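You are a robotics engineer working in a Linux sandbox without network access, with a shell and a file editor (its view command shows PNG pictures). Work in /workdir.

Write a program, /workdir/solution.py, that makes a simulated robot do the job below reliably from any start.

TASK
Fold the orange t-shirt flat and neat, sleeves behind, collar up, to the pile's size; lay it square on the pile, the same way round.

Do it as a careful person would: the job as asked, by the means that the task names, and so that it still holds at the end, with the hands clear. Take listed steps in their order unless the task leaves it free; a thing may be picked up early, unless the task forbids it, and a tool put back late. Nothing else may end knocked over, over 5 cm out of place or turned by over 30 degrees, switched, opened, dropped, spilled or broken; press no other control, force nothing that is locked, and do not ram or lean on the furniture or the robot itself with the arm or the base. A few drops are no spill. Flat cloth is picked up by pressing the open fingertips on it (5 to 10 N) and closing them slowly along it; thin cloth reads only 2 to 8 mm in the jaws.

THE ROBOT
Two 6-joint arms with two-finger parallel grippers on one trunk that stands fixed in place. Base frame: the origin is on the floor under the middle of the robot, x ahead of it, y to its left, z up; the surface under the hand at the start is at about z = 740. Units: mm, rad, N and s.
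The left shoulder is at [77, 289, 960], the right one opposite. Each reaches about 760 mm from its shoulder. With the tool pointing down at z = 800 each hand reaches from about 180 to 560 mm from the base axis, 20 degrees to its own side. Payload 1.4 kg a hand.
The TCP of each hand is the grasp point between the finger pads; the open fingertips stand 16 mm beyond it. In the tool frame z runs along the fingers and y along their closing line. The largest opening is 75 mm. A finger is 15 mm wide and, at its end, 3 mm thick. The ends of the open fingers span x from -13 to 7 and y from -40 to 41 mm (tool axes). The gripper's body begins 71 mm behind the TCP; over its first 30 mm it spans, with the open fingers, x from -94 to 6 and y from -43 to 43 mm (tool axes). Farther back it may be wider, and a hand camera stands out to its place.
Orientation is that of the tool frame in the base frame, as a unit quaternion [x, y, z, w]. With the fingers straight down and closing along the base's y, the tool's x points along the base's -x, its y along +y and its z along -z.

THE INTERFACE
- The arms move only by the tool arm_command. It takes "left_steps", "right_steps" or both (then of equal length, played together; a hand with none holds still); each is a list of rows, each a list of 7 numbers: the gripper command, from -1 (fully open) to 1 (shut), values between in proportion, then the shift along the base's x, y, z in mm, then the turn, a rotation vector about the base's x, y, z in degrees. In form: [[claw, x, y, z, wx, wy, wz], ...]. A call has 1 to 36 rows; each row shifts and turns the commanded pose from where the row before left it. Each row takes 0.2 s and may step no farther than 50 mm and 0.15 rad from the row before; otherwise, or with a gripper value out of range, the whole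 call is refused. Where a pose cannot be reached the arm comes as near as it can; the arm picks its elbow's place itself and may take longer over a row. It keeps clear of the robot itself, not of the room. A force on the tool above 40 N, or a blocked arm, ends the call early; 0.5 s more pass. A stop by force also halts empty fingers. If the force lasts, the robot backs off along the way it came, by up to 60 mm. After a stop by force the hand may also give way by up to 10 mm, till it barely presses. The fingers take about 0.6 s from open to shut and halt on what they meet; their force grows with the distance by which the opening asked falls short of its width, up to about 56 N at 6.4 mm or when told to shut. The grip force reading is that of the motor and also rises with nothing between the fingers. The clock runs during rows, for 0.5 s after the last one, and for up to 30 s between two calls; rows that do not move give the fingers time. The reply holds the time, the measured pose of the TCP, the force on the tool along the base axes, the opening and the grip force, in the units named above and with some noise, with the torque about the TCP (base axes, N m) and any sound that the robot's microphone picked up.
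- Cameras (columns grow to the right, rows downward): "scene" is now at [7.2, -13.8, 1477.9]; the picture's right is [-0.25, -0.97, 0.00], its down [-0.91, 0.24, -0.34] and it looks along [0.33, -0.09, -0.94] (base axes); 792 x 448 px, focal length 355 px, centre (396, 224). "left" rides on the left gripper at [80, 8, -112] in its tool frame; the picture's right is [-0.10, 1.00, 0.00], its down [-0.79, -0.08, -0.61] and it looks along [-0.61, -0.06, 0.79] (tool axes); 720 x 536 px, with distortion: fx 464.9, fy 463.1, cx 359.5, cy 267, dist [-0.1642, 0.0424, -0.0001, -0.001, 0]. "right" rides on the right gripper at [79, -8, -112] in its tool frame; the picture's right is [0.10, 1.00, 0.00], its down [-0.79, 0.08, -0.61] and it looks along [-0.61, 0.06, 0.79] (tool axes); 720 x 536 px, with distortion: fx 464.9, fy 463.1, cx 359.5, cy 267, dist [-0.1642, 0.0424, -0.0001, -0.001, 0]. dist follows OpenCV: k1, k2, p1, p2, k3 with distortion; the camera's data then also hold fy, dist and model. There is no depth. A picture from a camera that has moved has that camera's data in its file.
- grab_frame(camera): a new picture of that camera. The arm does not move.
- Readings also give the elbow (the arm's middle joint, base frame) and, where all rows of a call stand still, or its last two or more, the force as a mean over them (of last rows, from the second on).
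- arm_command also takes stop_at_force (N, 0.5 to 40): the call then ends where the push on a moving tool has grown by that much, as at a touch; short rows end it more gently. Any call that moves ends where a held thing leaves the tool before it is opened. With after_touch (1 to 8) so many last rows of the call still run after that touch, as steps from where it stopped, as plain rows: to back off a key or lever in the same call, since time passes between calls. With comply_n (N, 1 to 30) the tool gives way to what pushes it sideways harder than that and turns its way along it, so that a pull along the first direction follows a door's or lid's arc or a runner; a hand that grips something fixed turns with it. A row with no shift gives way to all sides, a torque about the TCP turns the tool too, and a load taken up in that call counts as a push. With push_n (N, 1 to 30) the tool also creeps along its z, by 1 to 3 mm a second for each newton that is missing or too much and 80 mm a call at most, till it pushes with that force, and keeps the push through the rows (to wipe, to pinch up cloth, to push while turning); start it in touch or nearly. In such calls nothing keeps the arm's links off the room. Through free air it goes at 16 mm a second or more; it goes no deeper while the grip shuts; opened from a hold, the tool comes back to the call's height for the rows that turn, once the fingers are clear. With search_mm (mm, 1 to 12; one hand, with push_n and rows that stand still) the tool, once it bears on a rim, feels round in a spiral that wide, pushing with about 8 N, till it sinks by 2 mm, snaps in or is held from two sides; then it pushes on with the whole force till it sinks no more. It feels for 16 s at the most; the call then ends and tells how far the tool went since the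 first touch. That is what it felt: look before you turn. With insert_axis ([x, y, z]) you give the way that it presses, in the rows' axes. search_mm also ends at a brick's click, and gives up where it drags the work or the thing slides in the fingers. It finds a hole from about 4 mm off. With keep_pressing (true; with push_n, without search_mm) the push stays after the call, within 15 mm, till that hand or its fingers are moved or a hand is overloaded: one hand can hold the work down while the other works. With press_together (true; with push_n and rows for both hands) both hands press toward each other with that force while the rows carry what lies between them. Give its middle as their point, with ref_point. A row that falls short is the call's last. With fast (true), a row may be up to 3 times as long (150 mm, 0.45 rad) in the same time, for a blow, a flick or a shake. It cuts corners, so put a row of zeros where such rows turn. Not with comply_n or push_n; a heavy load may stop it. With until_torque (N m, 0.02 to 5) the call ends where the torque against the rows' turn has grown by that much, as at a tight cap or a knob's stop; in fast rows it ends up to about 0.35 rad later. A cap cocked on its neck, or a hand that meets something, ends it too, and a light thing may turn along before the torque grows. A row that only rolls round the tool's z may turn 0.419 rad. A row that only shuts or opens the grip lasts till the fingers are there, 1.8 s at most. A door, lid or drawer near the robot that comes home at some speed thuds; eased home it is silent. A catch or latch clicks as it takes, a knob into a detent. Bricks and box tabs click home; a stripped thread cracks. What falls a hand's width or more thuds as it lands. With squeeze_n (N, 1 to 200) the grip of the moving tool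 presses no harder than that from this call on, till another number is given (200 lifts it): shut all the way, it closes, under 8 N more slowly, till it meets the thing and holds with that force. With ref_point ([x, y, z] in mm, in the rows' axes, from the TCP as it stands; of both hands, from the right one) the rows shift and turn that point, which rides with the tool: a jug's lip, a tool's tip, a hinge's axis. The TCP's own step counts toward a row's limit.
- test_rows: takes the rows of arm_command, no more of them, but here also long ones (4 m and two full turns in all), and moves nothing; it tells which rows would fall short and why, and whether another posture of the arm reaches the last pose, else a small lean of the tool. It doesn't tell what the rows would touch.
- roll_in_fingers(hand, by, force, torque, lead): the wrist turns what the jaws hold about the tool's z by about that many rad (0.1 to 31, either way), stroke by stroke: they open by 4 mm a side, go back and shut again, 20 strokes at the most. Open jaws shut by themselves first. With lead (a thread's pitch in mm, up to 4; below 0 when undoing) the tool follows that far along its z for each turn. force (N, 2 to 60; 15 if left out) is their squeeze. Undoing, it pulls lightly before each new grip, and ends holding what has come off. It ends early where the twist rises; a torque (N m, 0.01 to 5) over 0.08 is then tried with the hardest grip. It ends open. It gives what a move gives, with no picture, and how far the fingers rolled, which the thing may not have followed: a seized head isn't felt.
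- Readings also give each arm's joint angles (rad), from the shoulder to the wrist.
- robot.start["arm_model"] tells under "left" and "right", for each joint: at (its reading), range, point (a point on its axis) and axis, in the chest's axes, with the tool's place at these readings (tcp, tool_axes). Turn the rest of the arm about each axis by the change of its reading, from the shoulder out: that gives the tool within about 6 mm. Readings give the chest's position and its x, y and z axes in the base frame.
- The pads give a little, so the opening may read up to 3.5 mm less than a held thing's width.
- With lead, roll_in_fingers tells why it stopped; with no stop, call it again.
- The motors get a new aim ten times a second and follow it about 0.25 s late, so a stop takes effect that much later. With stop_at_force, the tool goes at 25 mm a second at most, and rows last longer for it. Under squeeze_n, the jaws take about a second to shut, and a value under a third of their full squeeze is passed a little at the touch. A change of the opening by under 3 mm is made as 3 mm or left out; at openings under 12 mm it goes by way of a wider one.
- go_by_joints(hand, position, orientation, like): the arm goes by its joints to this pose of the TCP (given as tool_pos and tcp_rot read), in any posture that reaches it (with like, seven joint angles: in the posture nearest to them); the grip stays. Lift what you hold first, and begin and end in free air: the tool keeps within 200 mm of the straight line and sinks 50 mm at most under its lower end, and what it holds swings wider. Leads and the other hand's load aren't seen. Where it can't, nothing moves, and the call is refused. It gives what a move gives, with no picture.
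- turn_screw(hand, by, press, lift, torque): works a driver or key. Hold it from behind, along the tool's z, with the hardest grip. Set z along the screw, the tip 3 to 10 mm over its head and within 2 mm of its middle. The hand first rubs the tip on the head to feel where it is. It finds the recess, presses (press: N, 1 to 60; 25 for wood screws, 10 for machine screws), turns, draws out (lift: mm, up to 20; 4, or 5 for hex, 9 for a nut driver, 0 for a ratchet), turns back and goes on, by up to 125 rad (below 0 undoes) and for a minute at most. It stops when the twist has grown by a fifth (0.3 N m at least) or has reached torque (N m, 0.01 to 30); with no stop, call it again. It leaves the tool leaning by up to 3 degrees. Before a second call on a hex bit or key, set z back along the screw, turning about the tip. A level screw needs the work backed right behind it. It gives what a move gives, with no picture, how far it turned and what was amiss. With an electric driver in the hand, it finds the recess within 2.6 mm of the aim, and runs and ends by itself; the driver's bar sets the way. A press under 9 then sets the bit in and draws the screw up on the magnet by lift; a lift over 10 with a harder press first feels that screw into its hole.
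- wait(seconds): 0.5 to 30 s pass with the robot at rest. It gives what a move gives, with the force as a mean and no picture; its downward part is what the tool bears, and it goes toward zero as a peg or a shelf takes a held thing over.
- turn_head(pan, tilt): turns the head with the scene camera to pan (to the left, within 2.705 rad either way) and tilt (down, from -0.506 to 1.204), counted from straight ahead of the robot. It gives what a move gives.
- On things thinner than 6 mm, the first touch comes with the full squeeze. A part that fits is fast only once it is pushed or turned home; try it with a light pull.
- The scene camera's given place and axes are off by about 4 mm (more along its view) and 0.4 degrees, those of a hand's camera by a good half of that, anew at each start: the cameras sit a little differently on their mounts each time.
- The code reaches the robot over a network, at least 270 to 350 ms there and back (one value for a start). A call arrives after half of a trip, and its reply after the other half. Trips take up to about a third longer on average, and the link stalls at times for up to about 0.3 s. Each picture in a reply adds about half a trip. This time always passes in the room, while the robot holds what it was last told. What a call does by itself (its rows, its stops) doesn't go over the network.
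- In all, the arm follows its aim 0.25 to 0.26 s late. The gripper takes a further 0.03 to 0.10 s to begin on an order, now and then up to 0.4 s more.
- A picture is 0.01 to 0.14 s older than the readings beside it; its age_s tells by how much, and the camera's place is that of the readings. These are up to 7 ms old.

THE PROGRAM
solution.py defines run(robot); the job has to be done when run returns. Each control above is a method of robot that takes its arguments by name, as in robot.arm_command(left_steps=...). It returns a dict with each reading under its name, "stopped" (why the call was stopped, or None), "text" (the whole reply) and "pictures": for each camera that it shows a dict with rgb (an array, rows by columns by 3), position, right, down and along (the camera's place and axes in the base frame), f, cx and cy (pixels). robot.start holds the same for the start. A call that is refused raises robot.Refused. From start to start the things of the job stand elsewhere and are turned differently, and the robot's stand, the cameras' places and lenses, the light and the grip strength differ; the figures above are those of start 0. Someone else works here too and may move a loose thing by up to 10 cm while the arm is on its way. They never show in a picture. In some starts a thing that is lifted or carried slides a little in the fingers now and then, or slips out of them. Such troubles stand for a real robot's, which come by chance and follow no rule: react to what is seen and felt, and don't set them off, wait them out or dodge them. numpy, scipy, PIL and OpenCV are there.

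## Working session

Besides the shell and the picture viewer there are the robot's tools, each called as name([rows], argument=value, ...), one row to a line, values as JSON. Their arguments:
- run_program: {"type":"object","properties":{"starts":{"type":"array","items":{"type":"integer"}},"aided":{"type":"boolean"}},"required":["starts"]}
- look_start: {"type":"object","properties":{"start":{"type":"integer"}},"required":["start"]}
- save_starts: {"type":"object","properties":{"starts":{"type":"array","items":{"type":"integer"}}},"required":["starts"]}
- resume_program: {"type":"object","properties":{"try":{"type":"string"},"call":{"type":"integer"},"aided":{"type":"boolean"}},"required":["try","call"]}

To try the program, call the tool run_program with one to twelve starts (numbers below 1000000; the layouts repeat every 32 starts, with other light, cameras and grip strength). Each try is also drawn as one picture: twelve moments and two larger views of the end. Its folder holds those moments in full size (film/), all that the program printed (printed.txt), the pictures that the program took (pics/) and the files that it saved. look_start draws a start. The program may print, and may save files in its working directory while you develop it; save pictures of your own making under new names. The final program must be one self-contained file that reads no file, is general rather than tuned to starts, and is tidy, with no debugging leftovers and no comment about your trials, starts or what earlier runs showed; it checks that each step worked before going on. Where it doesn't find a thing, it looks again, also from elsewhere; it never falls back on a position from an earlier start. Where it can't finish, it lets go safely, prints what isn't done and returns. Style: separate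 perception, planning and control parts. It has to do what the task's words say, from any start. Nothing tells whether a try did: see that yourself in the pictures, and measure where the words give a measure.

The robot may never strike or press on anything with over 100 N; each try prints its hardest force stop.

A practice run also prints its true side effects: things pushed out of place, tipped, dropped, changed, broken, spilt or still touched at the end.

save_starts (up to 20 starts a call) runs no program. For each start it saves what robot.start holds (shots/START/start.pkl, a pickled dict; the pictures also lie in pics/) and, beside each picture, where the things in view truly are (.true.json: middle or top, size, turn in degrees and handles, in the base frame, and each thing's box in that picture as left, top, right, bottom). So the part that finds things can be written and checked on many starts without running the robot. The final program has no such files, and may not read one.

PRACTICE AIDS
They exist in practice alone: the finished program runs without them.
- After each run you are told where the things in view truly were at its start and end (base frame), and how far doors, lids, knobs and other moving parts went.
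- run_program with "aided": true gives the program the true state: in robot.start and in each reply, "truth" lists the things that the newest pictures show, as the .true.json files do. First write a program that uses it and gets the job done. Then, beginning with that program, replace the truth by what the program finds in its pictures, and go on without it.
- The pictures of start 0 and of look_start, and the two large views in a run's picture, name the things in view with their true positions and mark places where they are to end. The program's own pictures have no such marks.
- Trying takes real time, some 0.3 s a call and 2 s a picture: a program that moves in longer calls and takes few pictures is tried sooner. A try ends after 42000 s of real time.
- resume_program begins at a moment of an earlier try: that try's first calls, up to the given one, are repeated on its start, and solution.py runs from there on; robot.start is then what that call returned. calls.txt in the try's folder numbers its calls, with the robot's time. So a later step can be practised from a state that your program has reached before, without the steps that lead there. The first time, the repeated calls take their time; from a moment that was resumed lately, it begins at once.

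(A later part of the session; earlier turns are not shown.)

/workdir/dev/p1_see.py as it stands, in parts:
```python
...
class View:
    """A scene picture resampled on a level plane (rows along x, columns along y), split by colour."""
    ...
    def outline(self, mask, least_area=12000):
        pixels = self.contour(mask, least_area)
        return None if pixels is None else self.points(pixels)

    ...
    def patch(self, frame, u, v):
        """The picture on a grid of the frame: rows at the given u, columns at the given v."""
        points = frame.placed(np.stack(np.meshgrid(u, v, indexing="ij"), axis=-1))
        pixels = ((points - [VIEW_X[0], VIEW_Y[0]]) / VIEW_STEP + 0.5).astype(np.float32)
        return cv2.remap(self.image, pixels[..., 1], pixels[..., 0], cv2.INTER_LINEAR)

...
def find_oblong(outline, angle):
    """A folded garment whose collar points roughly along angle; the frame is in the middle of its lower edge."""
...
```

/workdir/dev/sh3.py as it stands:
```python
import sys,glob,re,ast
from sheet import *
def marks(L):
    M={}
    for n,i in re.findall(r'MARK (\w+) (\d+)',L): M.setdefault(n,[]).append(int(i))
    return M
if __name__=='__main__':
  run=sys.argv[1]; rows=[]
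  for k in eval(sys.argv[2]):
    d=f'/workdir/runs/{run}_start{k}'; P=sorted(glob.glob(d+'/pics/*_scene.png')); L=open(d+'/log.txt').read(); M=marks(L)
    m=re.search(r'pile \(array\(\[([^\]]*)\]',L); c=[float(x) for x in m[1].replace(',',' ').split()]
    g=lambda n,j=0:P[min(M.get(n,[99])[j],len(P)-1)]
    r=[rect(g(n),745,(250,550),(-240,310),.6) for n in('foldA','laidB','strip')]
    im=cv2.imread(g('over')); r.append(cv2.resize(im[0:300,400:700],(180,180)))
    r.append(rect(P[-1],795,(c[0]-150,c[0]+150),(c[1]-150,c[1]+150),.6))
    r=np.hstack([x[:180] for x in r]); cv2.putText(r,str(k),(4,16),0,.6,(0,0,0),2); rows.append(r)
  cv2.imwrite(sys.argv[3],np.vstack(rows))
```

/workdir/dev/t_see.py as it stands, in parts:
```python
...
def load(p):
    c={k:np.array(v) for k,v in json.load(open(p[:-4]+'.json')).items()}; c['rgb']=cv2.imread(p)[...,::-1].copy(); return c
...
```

```bash
cd /workdir/dev; cat t_wr.py; cat t_see.py | head -40; cat rep.sh; cat sh4.py; cat fake2.py; head -c 1500 ../runs/021_start41/calls.txt; ls ../runs/021_start41 ../runs/021_start41/pics | head -70
```

```text
import sys,re,glob
exec(open('t_see.py').read().split("if __name__")[0])
from sh3 import marks
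log=lambda *a:None
def wrinkles(view,package):
    u=np.arange(16.0,package.length-58,2.0); v=np.arange(-62.0,63.0,2.0)
    image=view.patch(package.frame,u,v); r,g,b=cv2.split(image)
    plain=colours(image)[0]&(b/r<np.median(b/r)+0.1)
    plain=cv2.erode(cv2.morphologyEx(plain.astype(np.uint8),cv2.MORPH_OPEN,square(7)),square(3))
    shade=np.log(r+g+1); slope=cv2.Sobel(cv2.GaussianBlur(shade,(0,0),1.0),cv2.CV_32F,1,0)/8*plain
    score=cv2.GaussianBlur(np.abs(cv2.blur(slope,(1,7))),(0,0),3)*100
    i,j=np.unravel_index(score.argmax(),score.shape)
    return score,u[i],v[j]
ims=[]
for run,k in eval(sys.argv[1]):
    d=f'/workdir/runs/{run}_start{k}'; M=marks(open(d+'/log.txt').read()); P=sorted(glob.glob(d+'/pics/*_scene.png'))
    v=View(load(P[M['strip'][-1]]),34); pile=find_oblong(v.outline(v.blue),0)
    v=View(load(P[-1]),62); pk=find_oblong(v.outline(v.orange),pile.frame.angle); s,u0,v0=wrinkles(v,pk)
    im=v.patch(pk.frame,np.arange(240,-10,-1.25),np.arange(105,-105,-1.25)).astype('u1')[...,::-1].copy()
    cv2.circle(im,(int((105-v0)/1.25),int((240-u0)/1.25)),6,(255,0,0),1); cv2.putText(im,f'{k} {s.max():.2f}',(2,12),0,.45,(0,0,0),2); ims.append(im)
    c=pile.frame.moved(pile.length/2,0)
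    print(run,k,'L%.0f W%.0f tap%.0f bul%.0f'%pk[1:],'c',c.local(pk.frame(pk.length/2,0)),'a%.0f'%wrapped(pk.frame.angle-c.angle),'pile %.0f %.0f'%pile[1:3])
while len(ims)%8: ims.append(ims[0]*0)
cv2.imwrite('/tmp/a.png',np.vstack([np.hstack(ims[i:i+8]) for i in range(0,len(ims),8)]))
import glob,json,re,sys,time
exec(open('/workdir/dev/p0_head.py').read()); exec(open('/workdir/dev/p1_see.py').read())
np.set_printoptions(precision=0,suppress=True,linewidth=200)
def load(p):
    c={k:np.array(v) for k,v in json.load(open(p[:-4]+'.json')).items()}; c['rgb']=cv2.imread(p)[...,::-1].copy(); return c
def pics(run,k): return sorted(glob.glob(f'/workdir/runs/{run}_start{k}/pics/*_scene.png'))
if __name__=='__main__':
  for k in [13,6,29,24,26,8,3,11,20,22]:
    P=pics('008',k); L=open(f'/workdir/runs/008_start{k}/log.txt').read()
    fr=re.findall(r'frame \[([^\]]*)\] (\S+)',L)
    t=time.time(); v=View(load(P[1]),2); s=find_shirt(v); t=time.time()-t
    print(k,'%.2fs'%t,'edge',v.near_edge(),s and (s.frame.origin[:2],round(s.frame.angle,1),round(s.length),round(s.width)),fr[1],end=' ')
    if s:
        o=View(load(P[3]),3).free_outline(); F,share=follow(s.outline[s.outline[:,1]<50],s.frame,o); print('A',F.origin[:2],round(F.angle,1),round(share,2),fr[2],end=' ')
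    v=View(load(P[5]),6); q=find_oblong(v.outline(v.orange),90); print('strip',np.round(q[1:]))
    v=View(load(P[-1]),31); q=find_oblong(v.outline(v.blue),0); T=[t for t in json.load(open(f'/workdir/shots/{k}/pics/000_scene.true.json'))['things'] if 'blue' in t['name']]
    v=View(load(P[1]),31); q=find_oblong(v.outline(v.blue),0)
    print('    pile',q and (q.frame(q.length/2,0)[:2],round(q.frame.angle,1),np.round(q[1:])),T and (T[0]['centre'],T[0]['yaw']+90))
# rep.sh RUN starts...
r=$1; shift; python sh4.py "[('$r',k,-1,795) for k in ($(echo $@ | tr ' ' ','),)]" /tmp/s2.png
for k in $@; do L=../runs/${r}_start$k/log.txt; echo "$k A$(grep '^foldA' $L | tail -1| sed 's/^[^]]*\] [-0-9.]* [0-9.]* \[/[/' | tr -d '.') | $(grep '^half line' $L| cut -c11-) | $(grep '^got' $L | tr '\n' ' ') $(grep -E 'EMPTY|UNFIN|!!!' $L | sort | uniq -c| head -3 | tr '\n' ' ') $(grep '^snap' $L | tail -1 | grep -o "top_z': [0-9]*" | cut -c9-) |$(grep '^held' $L | sed 's/held far//; s/collar mid/c/; s/near mid/n/' | tr '\n' ';')"; done
# end views in the pile's true frame, with the pile's true rectangle
import sys,glob,re,json,math,numpy as np,cv2
from sh3 import marks
def pile_truth(k):
    T=json.load(open(glob.glob(f'/workdir/shots/{k%32}/pics/*scene*.true.json')[0]))['things']; b=[t for t in T if 'blue' in t['name']][0]
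    return np.array(b['centre'][:2]),b['yaw']+90
def prect(png,c,ang,z,s=1.,r=150):
    C=json.load(open(png[:-4]+'.json')); im=cv2.imread(png); a=math.radians(ang)
    U,V=np.meshgrid(np.arange(r,-r,-1/s),np.arange(r-20,-r+20,-1/s),indexing='ij')
    X=c[0]+U*math.cos(a)-V*math.sin(a); Y=c[1]+U*math.sin(a)+V*math.cos(a)
    d=np.stack([X,Y,np.full_like(X,z)],-1)-C['position']; w=d@np.array(C['along'])
    o=cv2.remap(im,(C['cx']+C['f']*(d@np.array(C['right']))/w).astype('f4'),(C['cy']+C['f']*(d@np.array(C['down']))/w).astype('f4'),cv2.INTER_CUBIC)
    cv2.rectangle(o,(int((r-20-94.5)*s),int((r-114.5)*s)),(int((r-20+94.5)*s),int((r+114.5)*s)),(255,255,0),1)
    return o
if __name__=='__main__':
    ims=[]
    for run,k,i,z in eval(sys.argv[1]):
        P=sorted(glob.glob(f'/workdir/runs/{run}_start{k}/pics/*_scene.png')); c,a=pile_truth(k)
        o=prect(P[i],c,a,z,1.2); cv2.putText(o,f'{run}:{k}',(4,16),0,.6,(0,0,0),2); ims.append(o)
    while len(ims)%4: ims.append(ims[0]*0)
    cv2.imwrite(sys.argv[2],np.vstack([np.hstack(ims[i:i+4]) for i in range(0,len(ims),4)]))
# replay pictures of run 014 against the kinematic stand-in
import sys,glob,os
from fake import *
sys.path.insert(0,'/workdir'); import solution as S
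from sh3 import marks
class F2(Fake):
    def grab_frame(s,camera):
        d=f'/workdir/runs/017_start{s.n}/pics/'
        s.pic=(sorted(glob.glob(d+'*_scene.png'))[marks(open(d+'../log.txt').read()).get(M[0],[1])[0]] if camera=='scene' else sorted(glob.glob(d+'*_right.png'))[1])[:-4]
        return Fake.grab_frame(s,camera)
M=[None]
def mark(j,name): M[0]=name; S.log('MARK',name)
S.mark=mark
for n in sys.argv[1:]:
    M[0]=None; f=F2(int(n)); S.log('== start',n); S.run(f); print(n,'time',round(f.st['time']))
1 1.7 s turn_head
2 4.9 s arm_command
3 5.3 s grab_frame
4 8.9 s arm_command
5 13.2 s arm_command
6 14.3 s arm_command
7 15.8 s arm_command
8 19.9 s arm_command
9 20.3 s grab_frame
10 23.6 s arm_command
11 23.9 s grab_frame
12 24.5 s grab_frame
13 26.2 s arm_command
14 26.6 s grab_frame
15 27.1 s grab_frame
16 28.8 s arm_command
17 29.2 s grab_frame
18 29.8 s grab_frame
19 31.6 s arm_command
20 32.1 s grab_frame
21 32.7 s grab_frame
22 35.6 s arm_command
23 36.0 s grab_frame
24 36.5 s grab_frame
25 41.4 s arm_command
26 43.9 s arm_command
27 47.8 s arm_command
28 48.2 s grab_frame
29 51.7 s arm_command
30 52.1 s grab_frame
31 52.7 s grab_frame
32 54.4 s arm_command
33 54.8 s grab_frame
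34 55.3 s grab_frame
35 57.0 s arm_command
36 57.3 s grab_frame
37 58.0 s grab_frame
38 59.8 s arm_command
39 60.2 s grab_frame
40 60.9 s grab_frame
41 63.8 s arm_command
42 64.2 s grab_frame
43 64.8 s grab_frame
44 69.5 s arm_command
45 72.0 s arm_command
46 75.2 s arm_command
47 75.7 s grab_frame
48 79.5 s arm_command
49 79.9 s grab_frame
50 81.7 s arm_command
51 82.0 s grab_frame
52 83.7 s arm_command
53 84.1 s grab_frame
54 86.2 s arm_command
55 86.6 s grab_frame
56 90.0 s arm_command
57 90.4 s grab_frame
58 94.8 s arm_command
59 96.0 s arm_command
60 96.4 s grab_frame
61 98.5 s arm_command
62 98.9 s grab_frame
63 102.3 s arm_command
64 102.8 s grab_frame
65 107.1 s arm_command
66 108.5 s arm_command
67 108.9 s grab_frame
68 110.9 s arm_command
69 111.3 s grab_frame
70 114.8 s arm_command
7../runs/021_start41:
calls.txt
film
film.png
log.txt
pics
printed.txt
solution.py

../runs/021_start41/pics:
000_left.json
000_left.png
000_right.json
000_right.png
000_scene.json
000_scene.png
003_scene.json
003_scene.png
011_scene.json
011_scene.png
013_left.json
013_left.png
014_right.json
014_right.png
017_left.json
017_left.png
018_right.json
018_right.png
020_left.json
020_left.png
021_right.json
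021_right.png
024_left.json
024_left.png
025_right.json
025_right.png
027_left.json
027_left.png
028_right.json
028_right.png
034_scene.json
034_scene.png
036_left.json
036_left.png
037_right.json
037_right.png
040_left.json
040_left.png
041_right.json
041_right.png
043_left.json
043_left.png
044_right.json
044_right.png
047_left.json
047_left.png
048_right.json
048_right.png
050_left.json
050_left.png
051_right.json
051_right.png
057_scene.json
057_scene.png
059_right.json
059_right.png
062_right.json
062_right.png
064_right.json
064_right.png
```

```bash
cd /workdir/runs; grep -h "^foldA" 019_*/log.txt 020_*/log.txt 021_*/log.txt | awk '{$1="";print}' | cut -c1-110 | tail -24; echo; grep -h "^oblong" 020_*/log.txt 021_*/log.txt | cut -c1-90; echo; grep -h "TEXT" 019_*/log.txt 020_*/log.txt 021_*/log.txt | cut -c1-160 | sort | uniq -c | sort -rn | head; echo; grep -h "fold_side<make_strip\|lay<run\|pick_up<run" 020_*/log.txt 021_*/log.txt | grep -o " w[0-9.]*" | sort | uniq -c | sort -k2 | head -30
```

```text
 [ 364. -189. 740.] 81.7 0.89 [90. 63.] vB [78. 67.] aim [169. 130.]
 [ 370. -195. 740.] 82.5 0.73 [90. 63.] vB [83. 65.] aim [173. 127.]
 [ 381. -190. 740.] 91.8 1.0 [88. 53.] vB [83. 71.] aim [171. 126.]
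 [ 415. -192. 740.] 91.1 1.0 [89. 54.] vB [84. 74.] aim [173. 133.]
 [ 366. -141. 740.] 84.1 1.0 [83. 67.] vB [86. 61.] aim [169. 128.]
 [ 379. -165. 740.] 89.6 1.0 [86. 76.] vB [82. 56.] aim [169. 128.]
 [ 369. -190. 740.] 84.6 1.0 [93. 73.] vB [76. 56.] aim [167. 129.]
 [ 356. -187. 740.] 82.7 1.0 [79. 68.] vB [91. 60.] aim [170. 128.]
 [ 338. -171. 740.] 78.7 0.99 [84. 38.] vB [84. 71.] aim [169. 126.]
 [ 356. -192. 740.] 82.7 1.0 [93. 61.] vB [78. 71.] aim [171. 132.]
 [ 375. -179. 740.] 85.8 1.0 [81. 64.] vB [89. 59.] aim [169. 122.]
 [ 361. -114. 740.] 83.2 1.0 [89. 56.] vB [78. 73.] aim [167. 129.]
 [ 376. -197. 740.] 83.6 0.73 [86. 55.] vB [89. 71.] aim [174. 127.]
 [ 382. -189. 740.] 91.9 1.0 [83. 60.] vB [91. 63.] aim [173. 123.]
 [ 422. -200. 740.] 91.9 1.0 [87. 57.] vB [88. 74.] aim [175. 131.]
 [ 381. -188. 740.] 86.3 1.0 [83. 73.] vB [90. 57.] aim [173. 131.]
 [ 369. -174. 740.] 88.2 1.0 [86. 78.] vB [84. 56.] aim [170. 127.]
 [ 370. -190. 740.] 84.1 1.0 [87. 68.] vB [81. 60.] aim [168. 128.]
 [ 360. -185. 740.] 82.6 1.0 [76. 66.] vB [94. 62.] aim [171. 128.]
 [ 362. -176. 740.] 81.7 1.0 [80. 66.] vB [90. 59.] aim [170. 125.]
 [ 360. -196. 740.] 83.4 1.0 [93. 60.] vB [79. 71.] aim [172. 131.]
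 [ 380. -176. 740.] 85.6 1.0 [82. 61.] vB [88. 60.] aim [171. 122.]
 [ 343. -202. 740.] 83.9 1.0 [83. 56.] vB [92. 71.] aim [175. 127.]
 [ 366. -114. 740.] 84.2 1.0 [85. 58.] vB [84. 70.] aim [168. 128.]

oblong (array([ 390., -195.,  740.]), 82.7, array([440., 156.,   2.,  14.]))
oblong (array([ 374., -197.,  740.]), 78.6, array([439., 154.,   1.,  15.]))
oblong (array([ 401., -191.,  740.]), 91.0, array([433., 153.,   5.,  13.]))
oblong (array([ 454., -193.,  740.]), 95.5, array([439., 170.,  13.,  14.]))
oblong (array([ 382., -145.,  740.]), 82.0, array([442., 151.,   4.,  11.]))
oblong (array([ 378., -164.,  740.]), 85.5, array([443., 159.,   2.,   9.]))
oblong (array([ 375., -188.,  740.]), 82.9, array([440., 161.,   1.,   5.]))
oblong (array([ 367., -193.,  740.]), 79.8, array([443., 161.,   3.,  19.]))
oblong (array([ 374., -179.,  740.]), 81.7, array([433., 151.,  10.,  17.]))
oblong (array([ 369., -193.,  740.]), 81.0, array([443., 161.,   0.,   8.]))
oblong (array([ 396., -180.,  740.]), 86.4, array([432., 158.,   4.,  22.]))
oblong (array([ 379., -113.,  740.]), 81.2, array([440., 164.,  -0.,   8.]))
oblong (array([ 392., -203.,  740.]), 82.2, array([437., 158.,   3.,  14.]))
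oblong (array([ 381., -192.,  740.]), 86.7, array([440., 152.,   7.,  16.]))
oblong (array([ 435., -201.,  740.]), 90.2, array([448., 147.,   6.,  18.]))
oblong (array([ 381., -188.,  740.]), 81.9, array([447., 158.,   6.,  14.]))
oblong (array([ 371., -173.,  740.]), 83.9, array([440., 153.,   5.,  14.]))
oblong (array([ 377., -189.,  740.]), 82.3, array([438., 151.,   5.,  13.]))
oblong (array([ 368., -187.,  740.]), 79.6, array([440., 156.,   6.,  19.]))
oblong (array([ 371., -175.,  740.]), 78.4, array([437., 157.,   6.,  14.]))
oblong (array([ 372., -196.,  740.]), 81.9, array([444., 160.,   5.,  10.]))
oblong (array([ 389., -175.,  740.]), 84.8, array([434., 155.,   4.,  20.]))
oblong (array([ 357., -202.,  740.]), 81.0, array([444., 160.,   5.,  12.]))
oblong (array([ 375., -114.,  740.]), 80.7, array([440., 144.,   7.,  14.]))

      7    TEXT ["left hand out of reach, approached as far as the arm can: row 1 (row 1: the arm would meet the robot's body; short by 22.0 mm and 0.07 rad)"]
      4    TEXT ["left hand out of reach, approached as far as the arm can: row 1 (row 1: the arm would meet the robot's body; short by 20.0 mm and 0.07 rad)"]
      3    TEXT ['stops so far: 1']
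      3    TEXT ["left hand out of reach, approached as far as the arm can: row 22 (row 22: the arm would meet the robot's body; short by 15.0 mm and 0.052 rad)"]
      3    TEXT ["left hand out of reach, approached as far as the arm can: row 21 (row 21: the arm would meet the robot's body; short by 7.0 mm and 0.035 rad)"]
      3    TEXT ["left hand out of reach, approached as far as the arm can: row 21 (row 21: the arm would meet the robot's body; short by 5.0 mm and 0.017 rad)"]
      3    TEXT ["left hand out of reach, approached as far as the arm can: row 21 (row 21: the arm would meet the robot's body; short by 14.0 mm and 0.087 rad)"]
      3    TEXT ["left hand out of reach, approached as far as the arm can: row 21 (row 21: the arm would meet the robot's body; short by 12.0 mm and 0.052 rad)"]
      3    TEXT ["left hand out of reach, approached as far as the arm can: row 20 (row 20: the arm would meet the robot's body; short by 21.0 mm and 0.087 rad)"]
      3    TEXT ["left hand out of reach, approached as far as the arm can: row 16 (row 16: the arm would meet the robot's body; short by 26.0 mm and 0.14 rad)"]

      4  w2.2
      3  w2.5
      2  w2.6
      7  w2.8
      7  w2.9
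     22  w29.4
     24  w29.6
     28  w29.7
      4  w29.8
      8  w29.9
     14  w3.0
     13  w3.1
     18  w3.2
     18  w3.3
     10  w3.4
     12  w3.5
     13  w3.6
      7  w3.7
      9  w3.8
      1  w3.9
     16  w30.0
      4  w30.2
     30  w30.4
      8  w4.0
      6  w4.2
      1  w4.4
      2  w4.8
      1  w5.0
      1  w5.6
      1  w6.0
```

```bash
cd /workdir/runs; grep -B1 "out of reach" 021_*/log.txt | grep -v TEXT | grep -v "^--" | cut -c1-150 | head -20; cd ../dev; cat > t_pile.py <<'EOF'
exec(open('t_see.py').read().split("if __name__")[0])
ims=[]
for k in range(32):
    r=sorted(glob.glob(f'/workdir/runs/0[12]*_start{k}/pics/003_scene.png'))
    if not r: continue
    v=View(load(r[-1]),34); p=find_oblong(v.outline(v.blue),0)
    im=v.patch(p.frame,np.arange(240,-20,-1.5),np.arange(110,-110,-1.5)).astype('u1')[...,::-1].copy(); cv2.putText(im,str(k),(2,12),0,.45,(0,0,0),2); ims.append(im)
    print(k,np.round(p[1:]),end='; ')
while len(ims)%8: ims.append(ims[0]*0)
cv2.imwrite('/tmp/a.png',np.vstack([np.hstack(ims[i:i+8]) for i in range(0,len(ims),8)]))
EOF
python t_pile.py; cat fake.py | head -60
```

```text
021_start18/log.txt-[257s t=14.2] slide<make_strip(22)  | l [277. 133. 742.] e[46.  9.  9.] r[ -1.  -4. -11.] F[4. 1. 8.] w0.0 g38.0 | r [ 491. -143. 
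021_start18/log.txt-[306s t=15.3] slide<make_strip(2)  | l [277. 133. 742.] e[46.  9.  9.] r[ -1.  -4. -11.] F[5. 1. 8.] w0.0 g37.6 | r [ 500. -136.  
021_start23/log.txt-[277s t=16.4] slide<make_strip(22)  | l [261.  87. 740.] e[27.  2.  8.] r[-2. -2. -3.] F[ 6. -1.  5.] w0.0 g39.6 | r [ 510. -124. 
021_start27/log.txt-[228s t=13.5] slide<make_strip(19)  | l [272. 145. 743.] e[41. 18. 10.] r[-0. -3. -7.] F[7. 1. 7.] w0.0 g40.7 | r [ 508. -125.  74
021_start27/log.txt-[274s t=14.5] slide<make_strip(2)  | l [272. 145. 743.] e[40. 18. 10.] r[-0. -3. -7.] F[4. 1. 9.] w0.0 g40.7 | r [ 509. -124.  741
021_start28/log.txt-[249s t=14.0] slide<make_strip(20)  | l [263. 147. 742.] e[30. 12.  9.] r[-1. -2. -4.] F[5. 2. 9.] w0.0 g38.8 | r [ 504. -111.  74
021_start30/log.txt-[229s t=13.7] slide<make_strip(22)  | l [274. 128. 741.] e[43.  8.  8.] r[-1. -4. -7.] F[6. 1. 8.] w0.0 g40.5 | r [ 494. -139.  74
021_start30/log.txt-[276s t=14.9] slide<make_strip(2)  | l [274. 128. 741.] e[42.  8.  8.] r[-1. -4. -6.] F[4. 1. 8.] w0.0 g41.1 | r [ 501. -134.  740
021_start31/log.txt-[252s t=13.8] slide<make_strip(22)  | l [272. 135. 742.] e[41. 12.  9.] r[-1. -3. -8.] F[ 6.  1. 10.] w0.0 g45.3 | r [ 489. -142. 
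021_start31/log.txt-[301s t=14.9] slide<make_strip(2)  | l [271. 135. 742.] e[40. 12.  9.] r[-1. -2. -9.] F[ 5.  1. 10.] w0.0 g44.3 | r [ 499. -134.  
021_start32/log.txt-[214s t=12.6] slide<make_strip(16)  | l [272. 132. 742.] e[40. 13.  9.] r[-1. -2. -9.] F[ 5. -0.  9.] w0.0 g43.3 | r [ 485. -144. 
021_start32/log.txt-[260s t=13.6] slide<make_strip(2)  | l [272. 132. 742.] e[39. 13.  9.] r[-1. -2. -9.] F[ 4. -0.  9.] w0.0 g42.7 | r [ 494. -137.  
021_start37/log.txt-[203s t=13.1] slide<make_strip(16)  | l [277. 141. 743.] e[48. 14. 10.] r[-1. -3. -9.] F[ 4.  2. 10.] w0.0 g44.7 | r [ 492. -141. 
021_start37/log.txt-[251s t=14.1] slide<make_strip(2)  | l [277. 141. 743.] e[48. 14. 10.] r[-1. -3. -9.] F[5. 0. 9.] w0.0 g44.2 | r [ 500. -134.  741
021_start41/log.txt-[213s t=13.2] slide<make_strip(16)  | l [268. 133. 743.] e[34. 15. 10.] r[-1. -2. -8.] F[ 4.  0. 10.] w0.0 g41.1 | r [ 503. -127. 
021_start41/log.txt-[263s t=14.3] slide<make_strip(2)  | l [268. 133. 743.] e[34. 15. 10.] r[-1. -2. -8.] F[4. 1. 9.] w0.0 g40.4 | r [ 504. -127.  741
021_start46/log.txt-[254s t=13.1] slide<make_strip(22)  | l [269. 137. 741.] e[39. 12.  8.] r[-2. -3. -8.] F[5. 1. 7.] w0.0 g38.7 | r [ 491. -139.  74
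021_start46/log.txt-[298s t=14.1] slide<make_strip(2)  | l [269. 137. 741.] e[39. 11.  8.] r[-2. -3. -8.] F[5. 2. 7.] w0.0 g38.4 | r [ 500. -133.  741
021_start48/log.txt-[220s t=13.3] slide<make_strip(16)  | l [277. 200. 742.] e[45. 19.  9.] r[-0. -4. -7.] F[ 5.  1. 13.] w0.0 g38.7 | r [505. -67. 74
021_start48/log.txt-[268s t=14.4] slide<make_strip(2)  | l [277. 200. 742.] e[45. 19.  9.] r[-0. -4. -7.] F[ 4.  2. 11.] w0.0 g38.8 | r [505. -67. 741
1 [216. 171.   4.   4.]; 3 [214. 170.   4.   4.]; 4 [216. 172.   2.   5.]; 6 [216. 172.   3.   3.]; 8 [215. 170.   3.   5.]; 11 [217. 171.   2.   5.]; 13 [214. 169.   3.   4.]; 15 [219. 172.   3.   4.]; 18 [221. 173.   3.   4.]; 19 [219. 174.   2.   4.]; 20 [214. 169.   2.   4.]; 21 [217. 172.   3.   4.]; 22 [216.  79.   1.   3.]; 23 [222. 174.   3.   4.]; 24 [216. 171.   3.   4.]; 25 [214. 170.   3.   5.]; 26 [214. 169.   3.   5.]; 27 [220. 172.   3.   4.]; 28 [214. 169.   2.   5.]; 29 [218. 172.   3.   4.]; 30 [212. 168.   3.   3.]; 31 [215. 170.   2.   5.]; # kinematic stand-in for the robot: checks row limits and reach
import sys,pickle,json,glob,numpy as np,cv2
from scipy.spatial.transform import Rotation as Rot
sys.path.insert(0,'/workdir/dev')
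import kin
class Fake:
    class Refused(Exception): pass
    def __init__(s,n,pic=None):
        s.start=pickle.load(open(f'/workdir/shots/{n}/start.pkl','rb')); s.start['truth']=json.load(open(f'/workdir/shots/{n}/pics/000_scene.true.json'))['things']
        s.st=dict(s.start); s.st['stopped']=None; s.arms=kin.load(n); s.q={h:s.arms[h].q0 for h in s.arms}; s.n=n; s.pic=pic
    def arm_command(s,left_steps=None,right_steps=None,**kw):
        s.st=dict(s.st)
        for h,rr in(('left',left_steps),('right',right_steps)):
            if rr is None: continue
            assert 1<=len(rr)<=36; n=len(rr)
            p=np.array(s.st[h+'_tool_pos']);R=Rot.from_quat(s.st[h+'_tcp_rot'])
            for r in rr:
                assert -1<=r[0]<=1 and np.linalg.norm(r[1:4])<=50.0001 and np.radians(np.linalg.norm(r[4:]))<=.15,r
                p=p+r[1:4];R=Rot.from_rotvec(np.radians(r[4:]))*R
                s.q[h],e=s.arms[h].ik(p,R.as_matrix(),s.q[h])
                c=p+R.apply([80,0,-112])
                if c[2]<775: print('camera low',s.n,'t=%.1f'%s.st['time'],h,c.round())
                if e>2: print('!!! unreachable',s.n,'t=%.1f'%s.st['time'],h,p.round(),round(e))
            s.st[h+'_tool_pos']=list(p);s.st[h+'_tcp_rot']=list(R.as_quat()); s.st[h+'_width']=max(8,(1-rr[-1][0])*37.5)
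        s.st['time']+=.2*n+.8
        return s.st
    def grab_frame(s,camera):
        s.st['time']+=.45; s.st=dict(s.st)
        d=s.pic or f'/workdir/shots/{s.n}/pics/000_scene'; c={k:np.array(v) for k,v in json.load(open(d+'.json')).items()}; c['rgb']=cv2.imread(d+'.png')[...,::-1].copy()
        s.st['pictures']={'scene':c,'right':c,'left':c}; return s.st
    def turn_head(s,**k): return s.st
    def wait(s,**k): return s.st
if __name__=='__main__':
    sys.path.insert(0,'/workdir'); import solution as S
    for n in sys.argv[1:]:
        f=Fake(int(n)); T=f.start['truth']; o=[t for t in T if 'orange' in t['name']][0]; b=[t for t in T if 'orange' not in t['name']][0]
        c=np.array(o['own_corners'])[:,:2]; hem=c[:2].mean(0); d=np.array(o['neck'][:2])-hem
        S.Job.see_pile=lambda s,p:S.Oblong(S.Frame(b['centre'],b['yaw']+90).moved(-114,0),229,189,0,0)
        S.Job.see_shirt=lambda s,v:S.Shirt(S.Frame(hem,np.degrees(np.arctan2(d[1],d[0]))),442,332,None)
        S.View.near_edge=lambda s:max(190,hem[0]-75); S.Eyes.calibrate=lambda s,p:True
        if hasattr(S,'JOB'): S.JOB.clear()
        S.log('== start',n); S.run(f); print(n,'time',round(f.st['time']))
```

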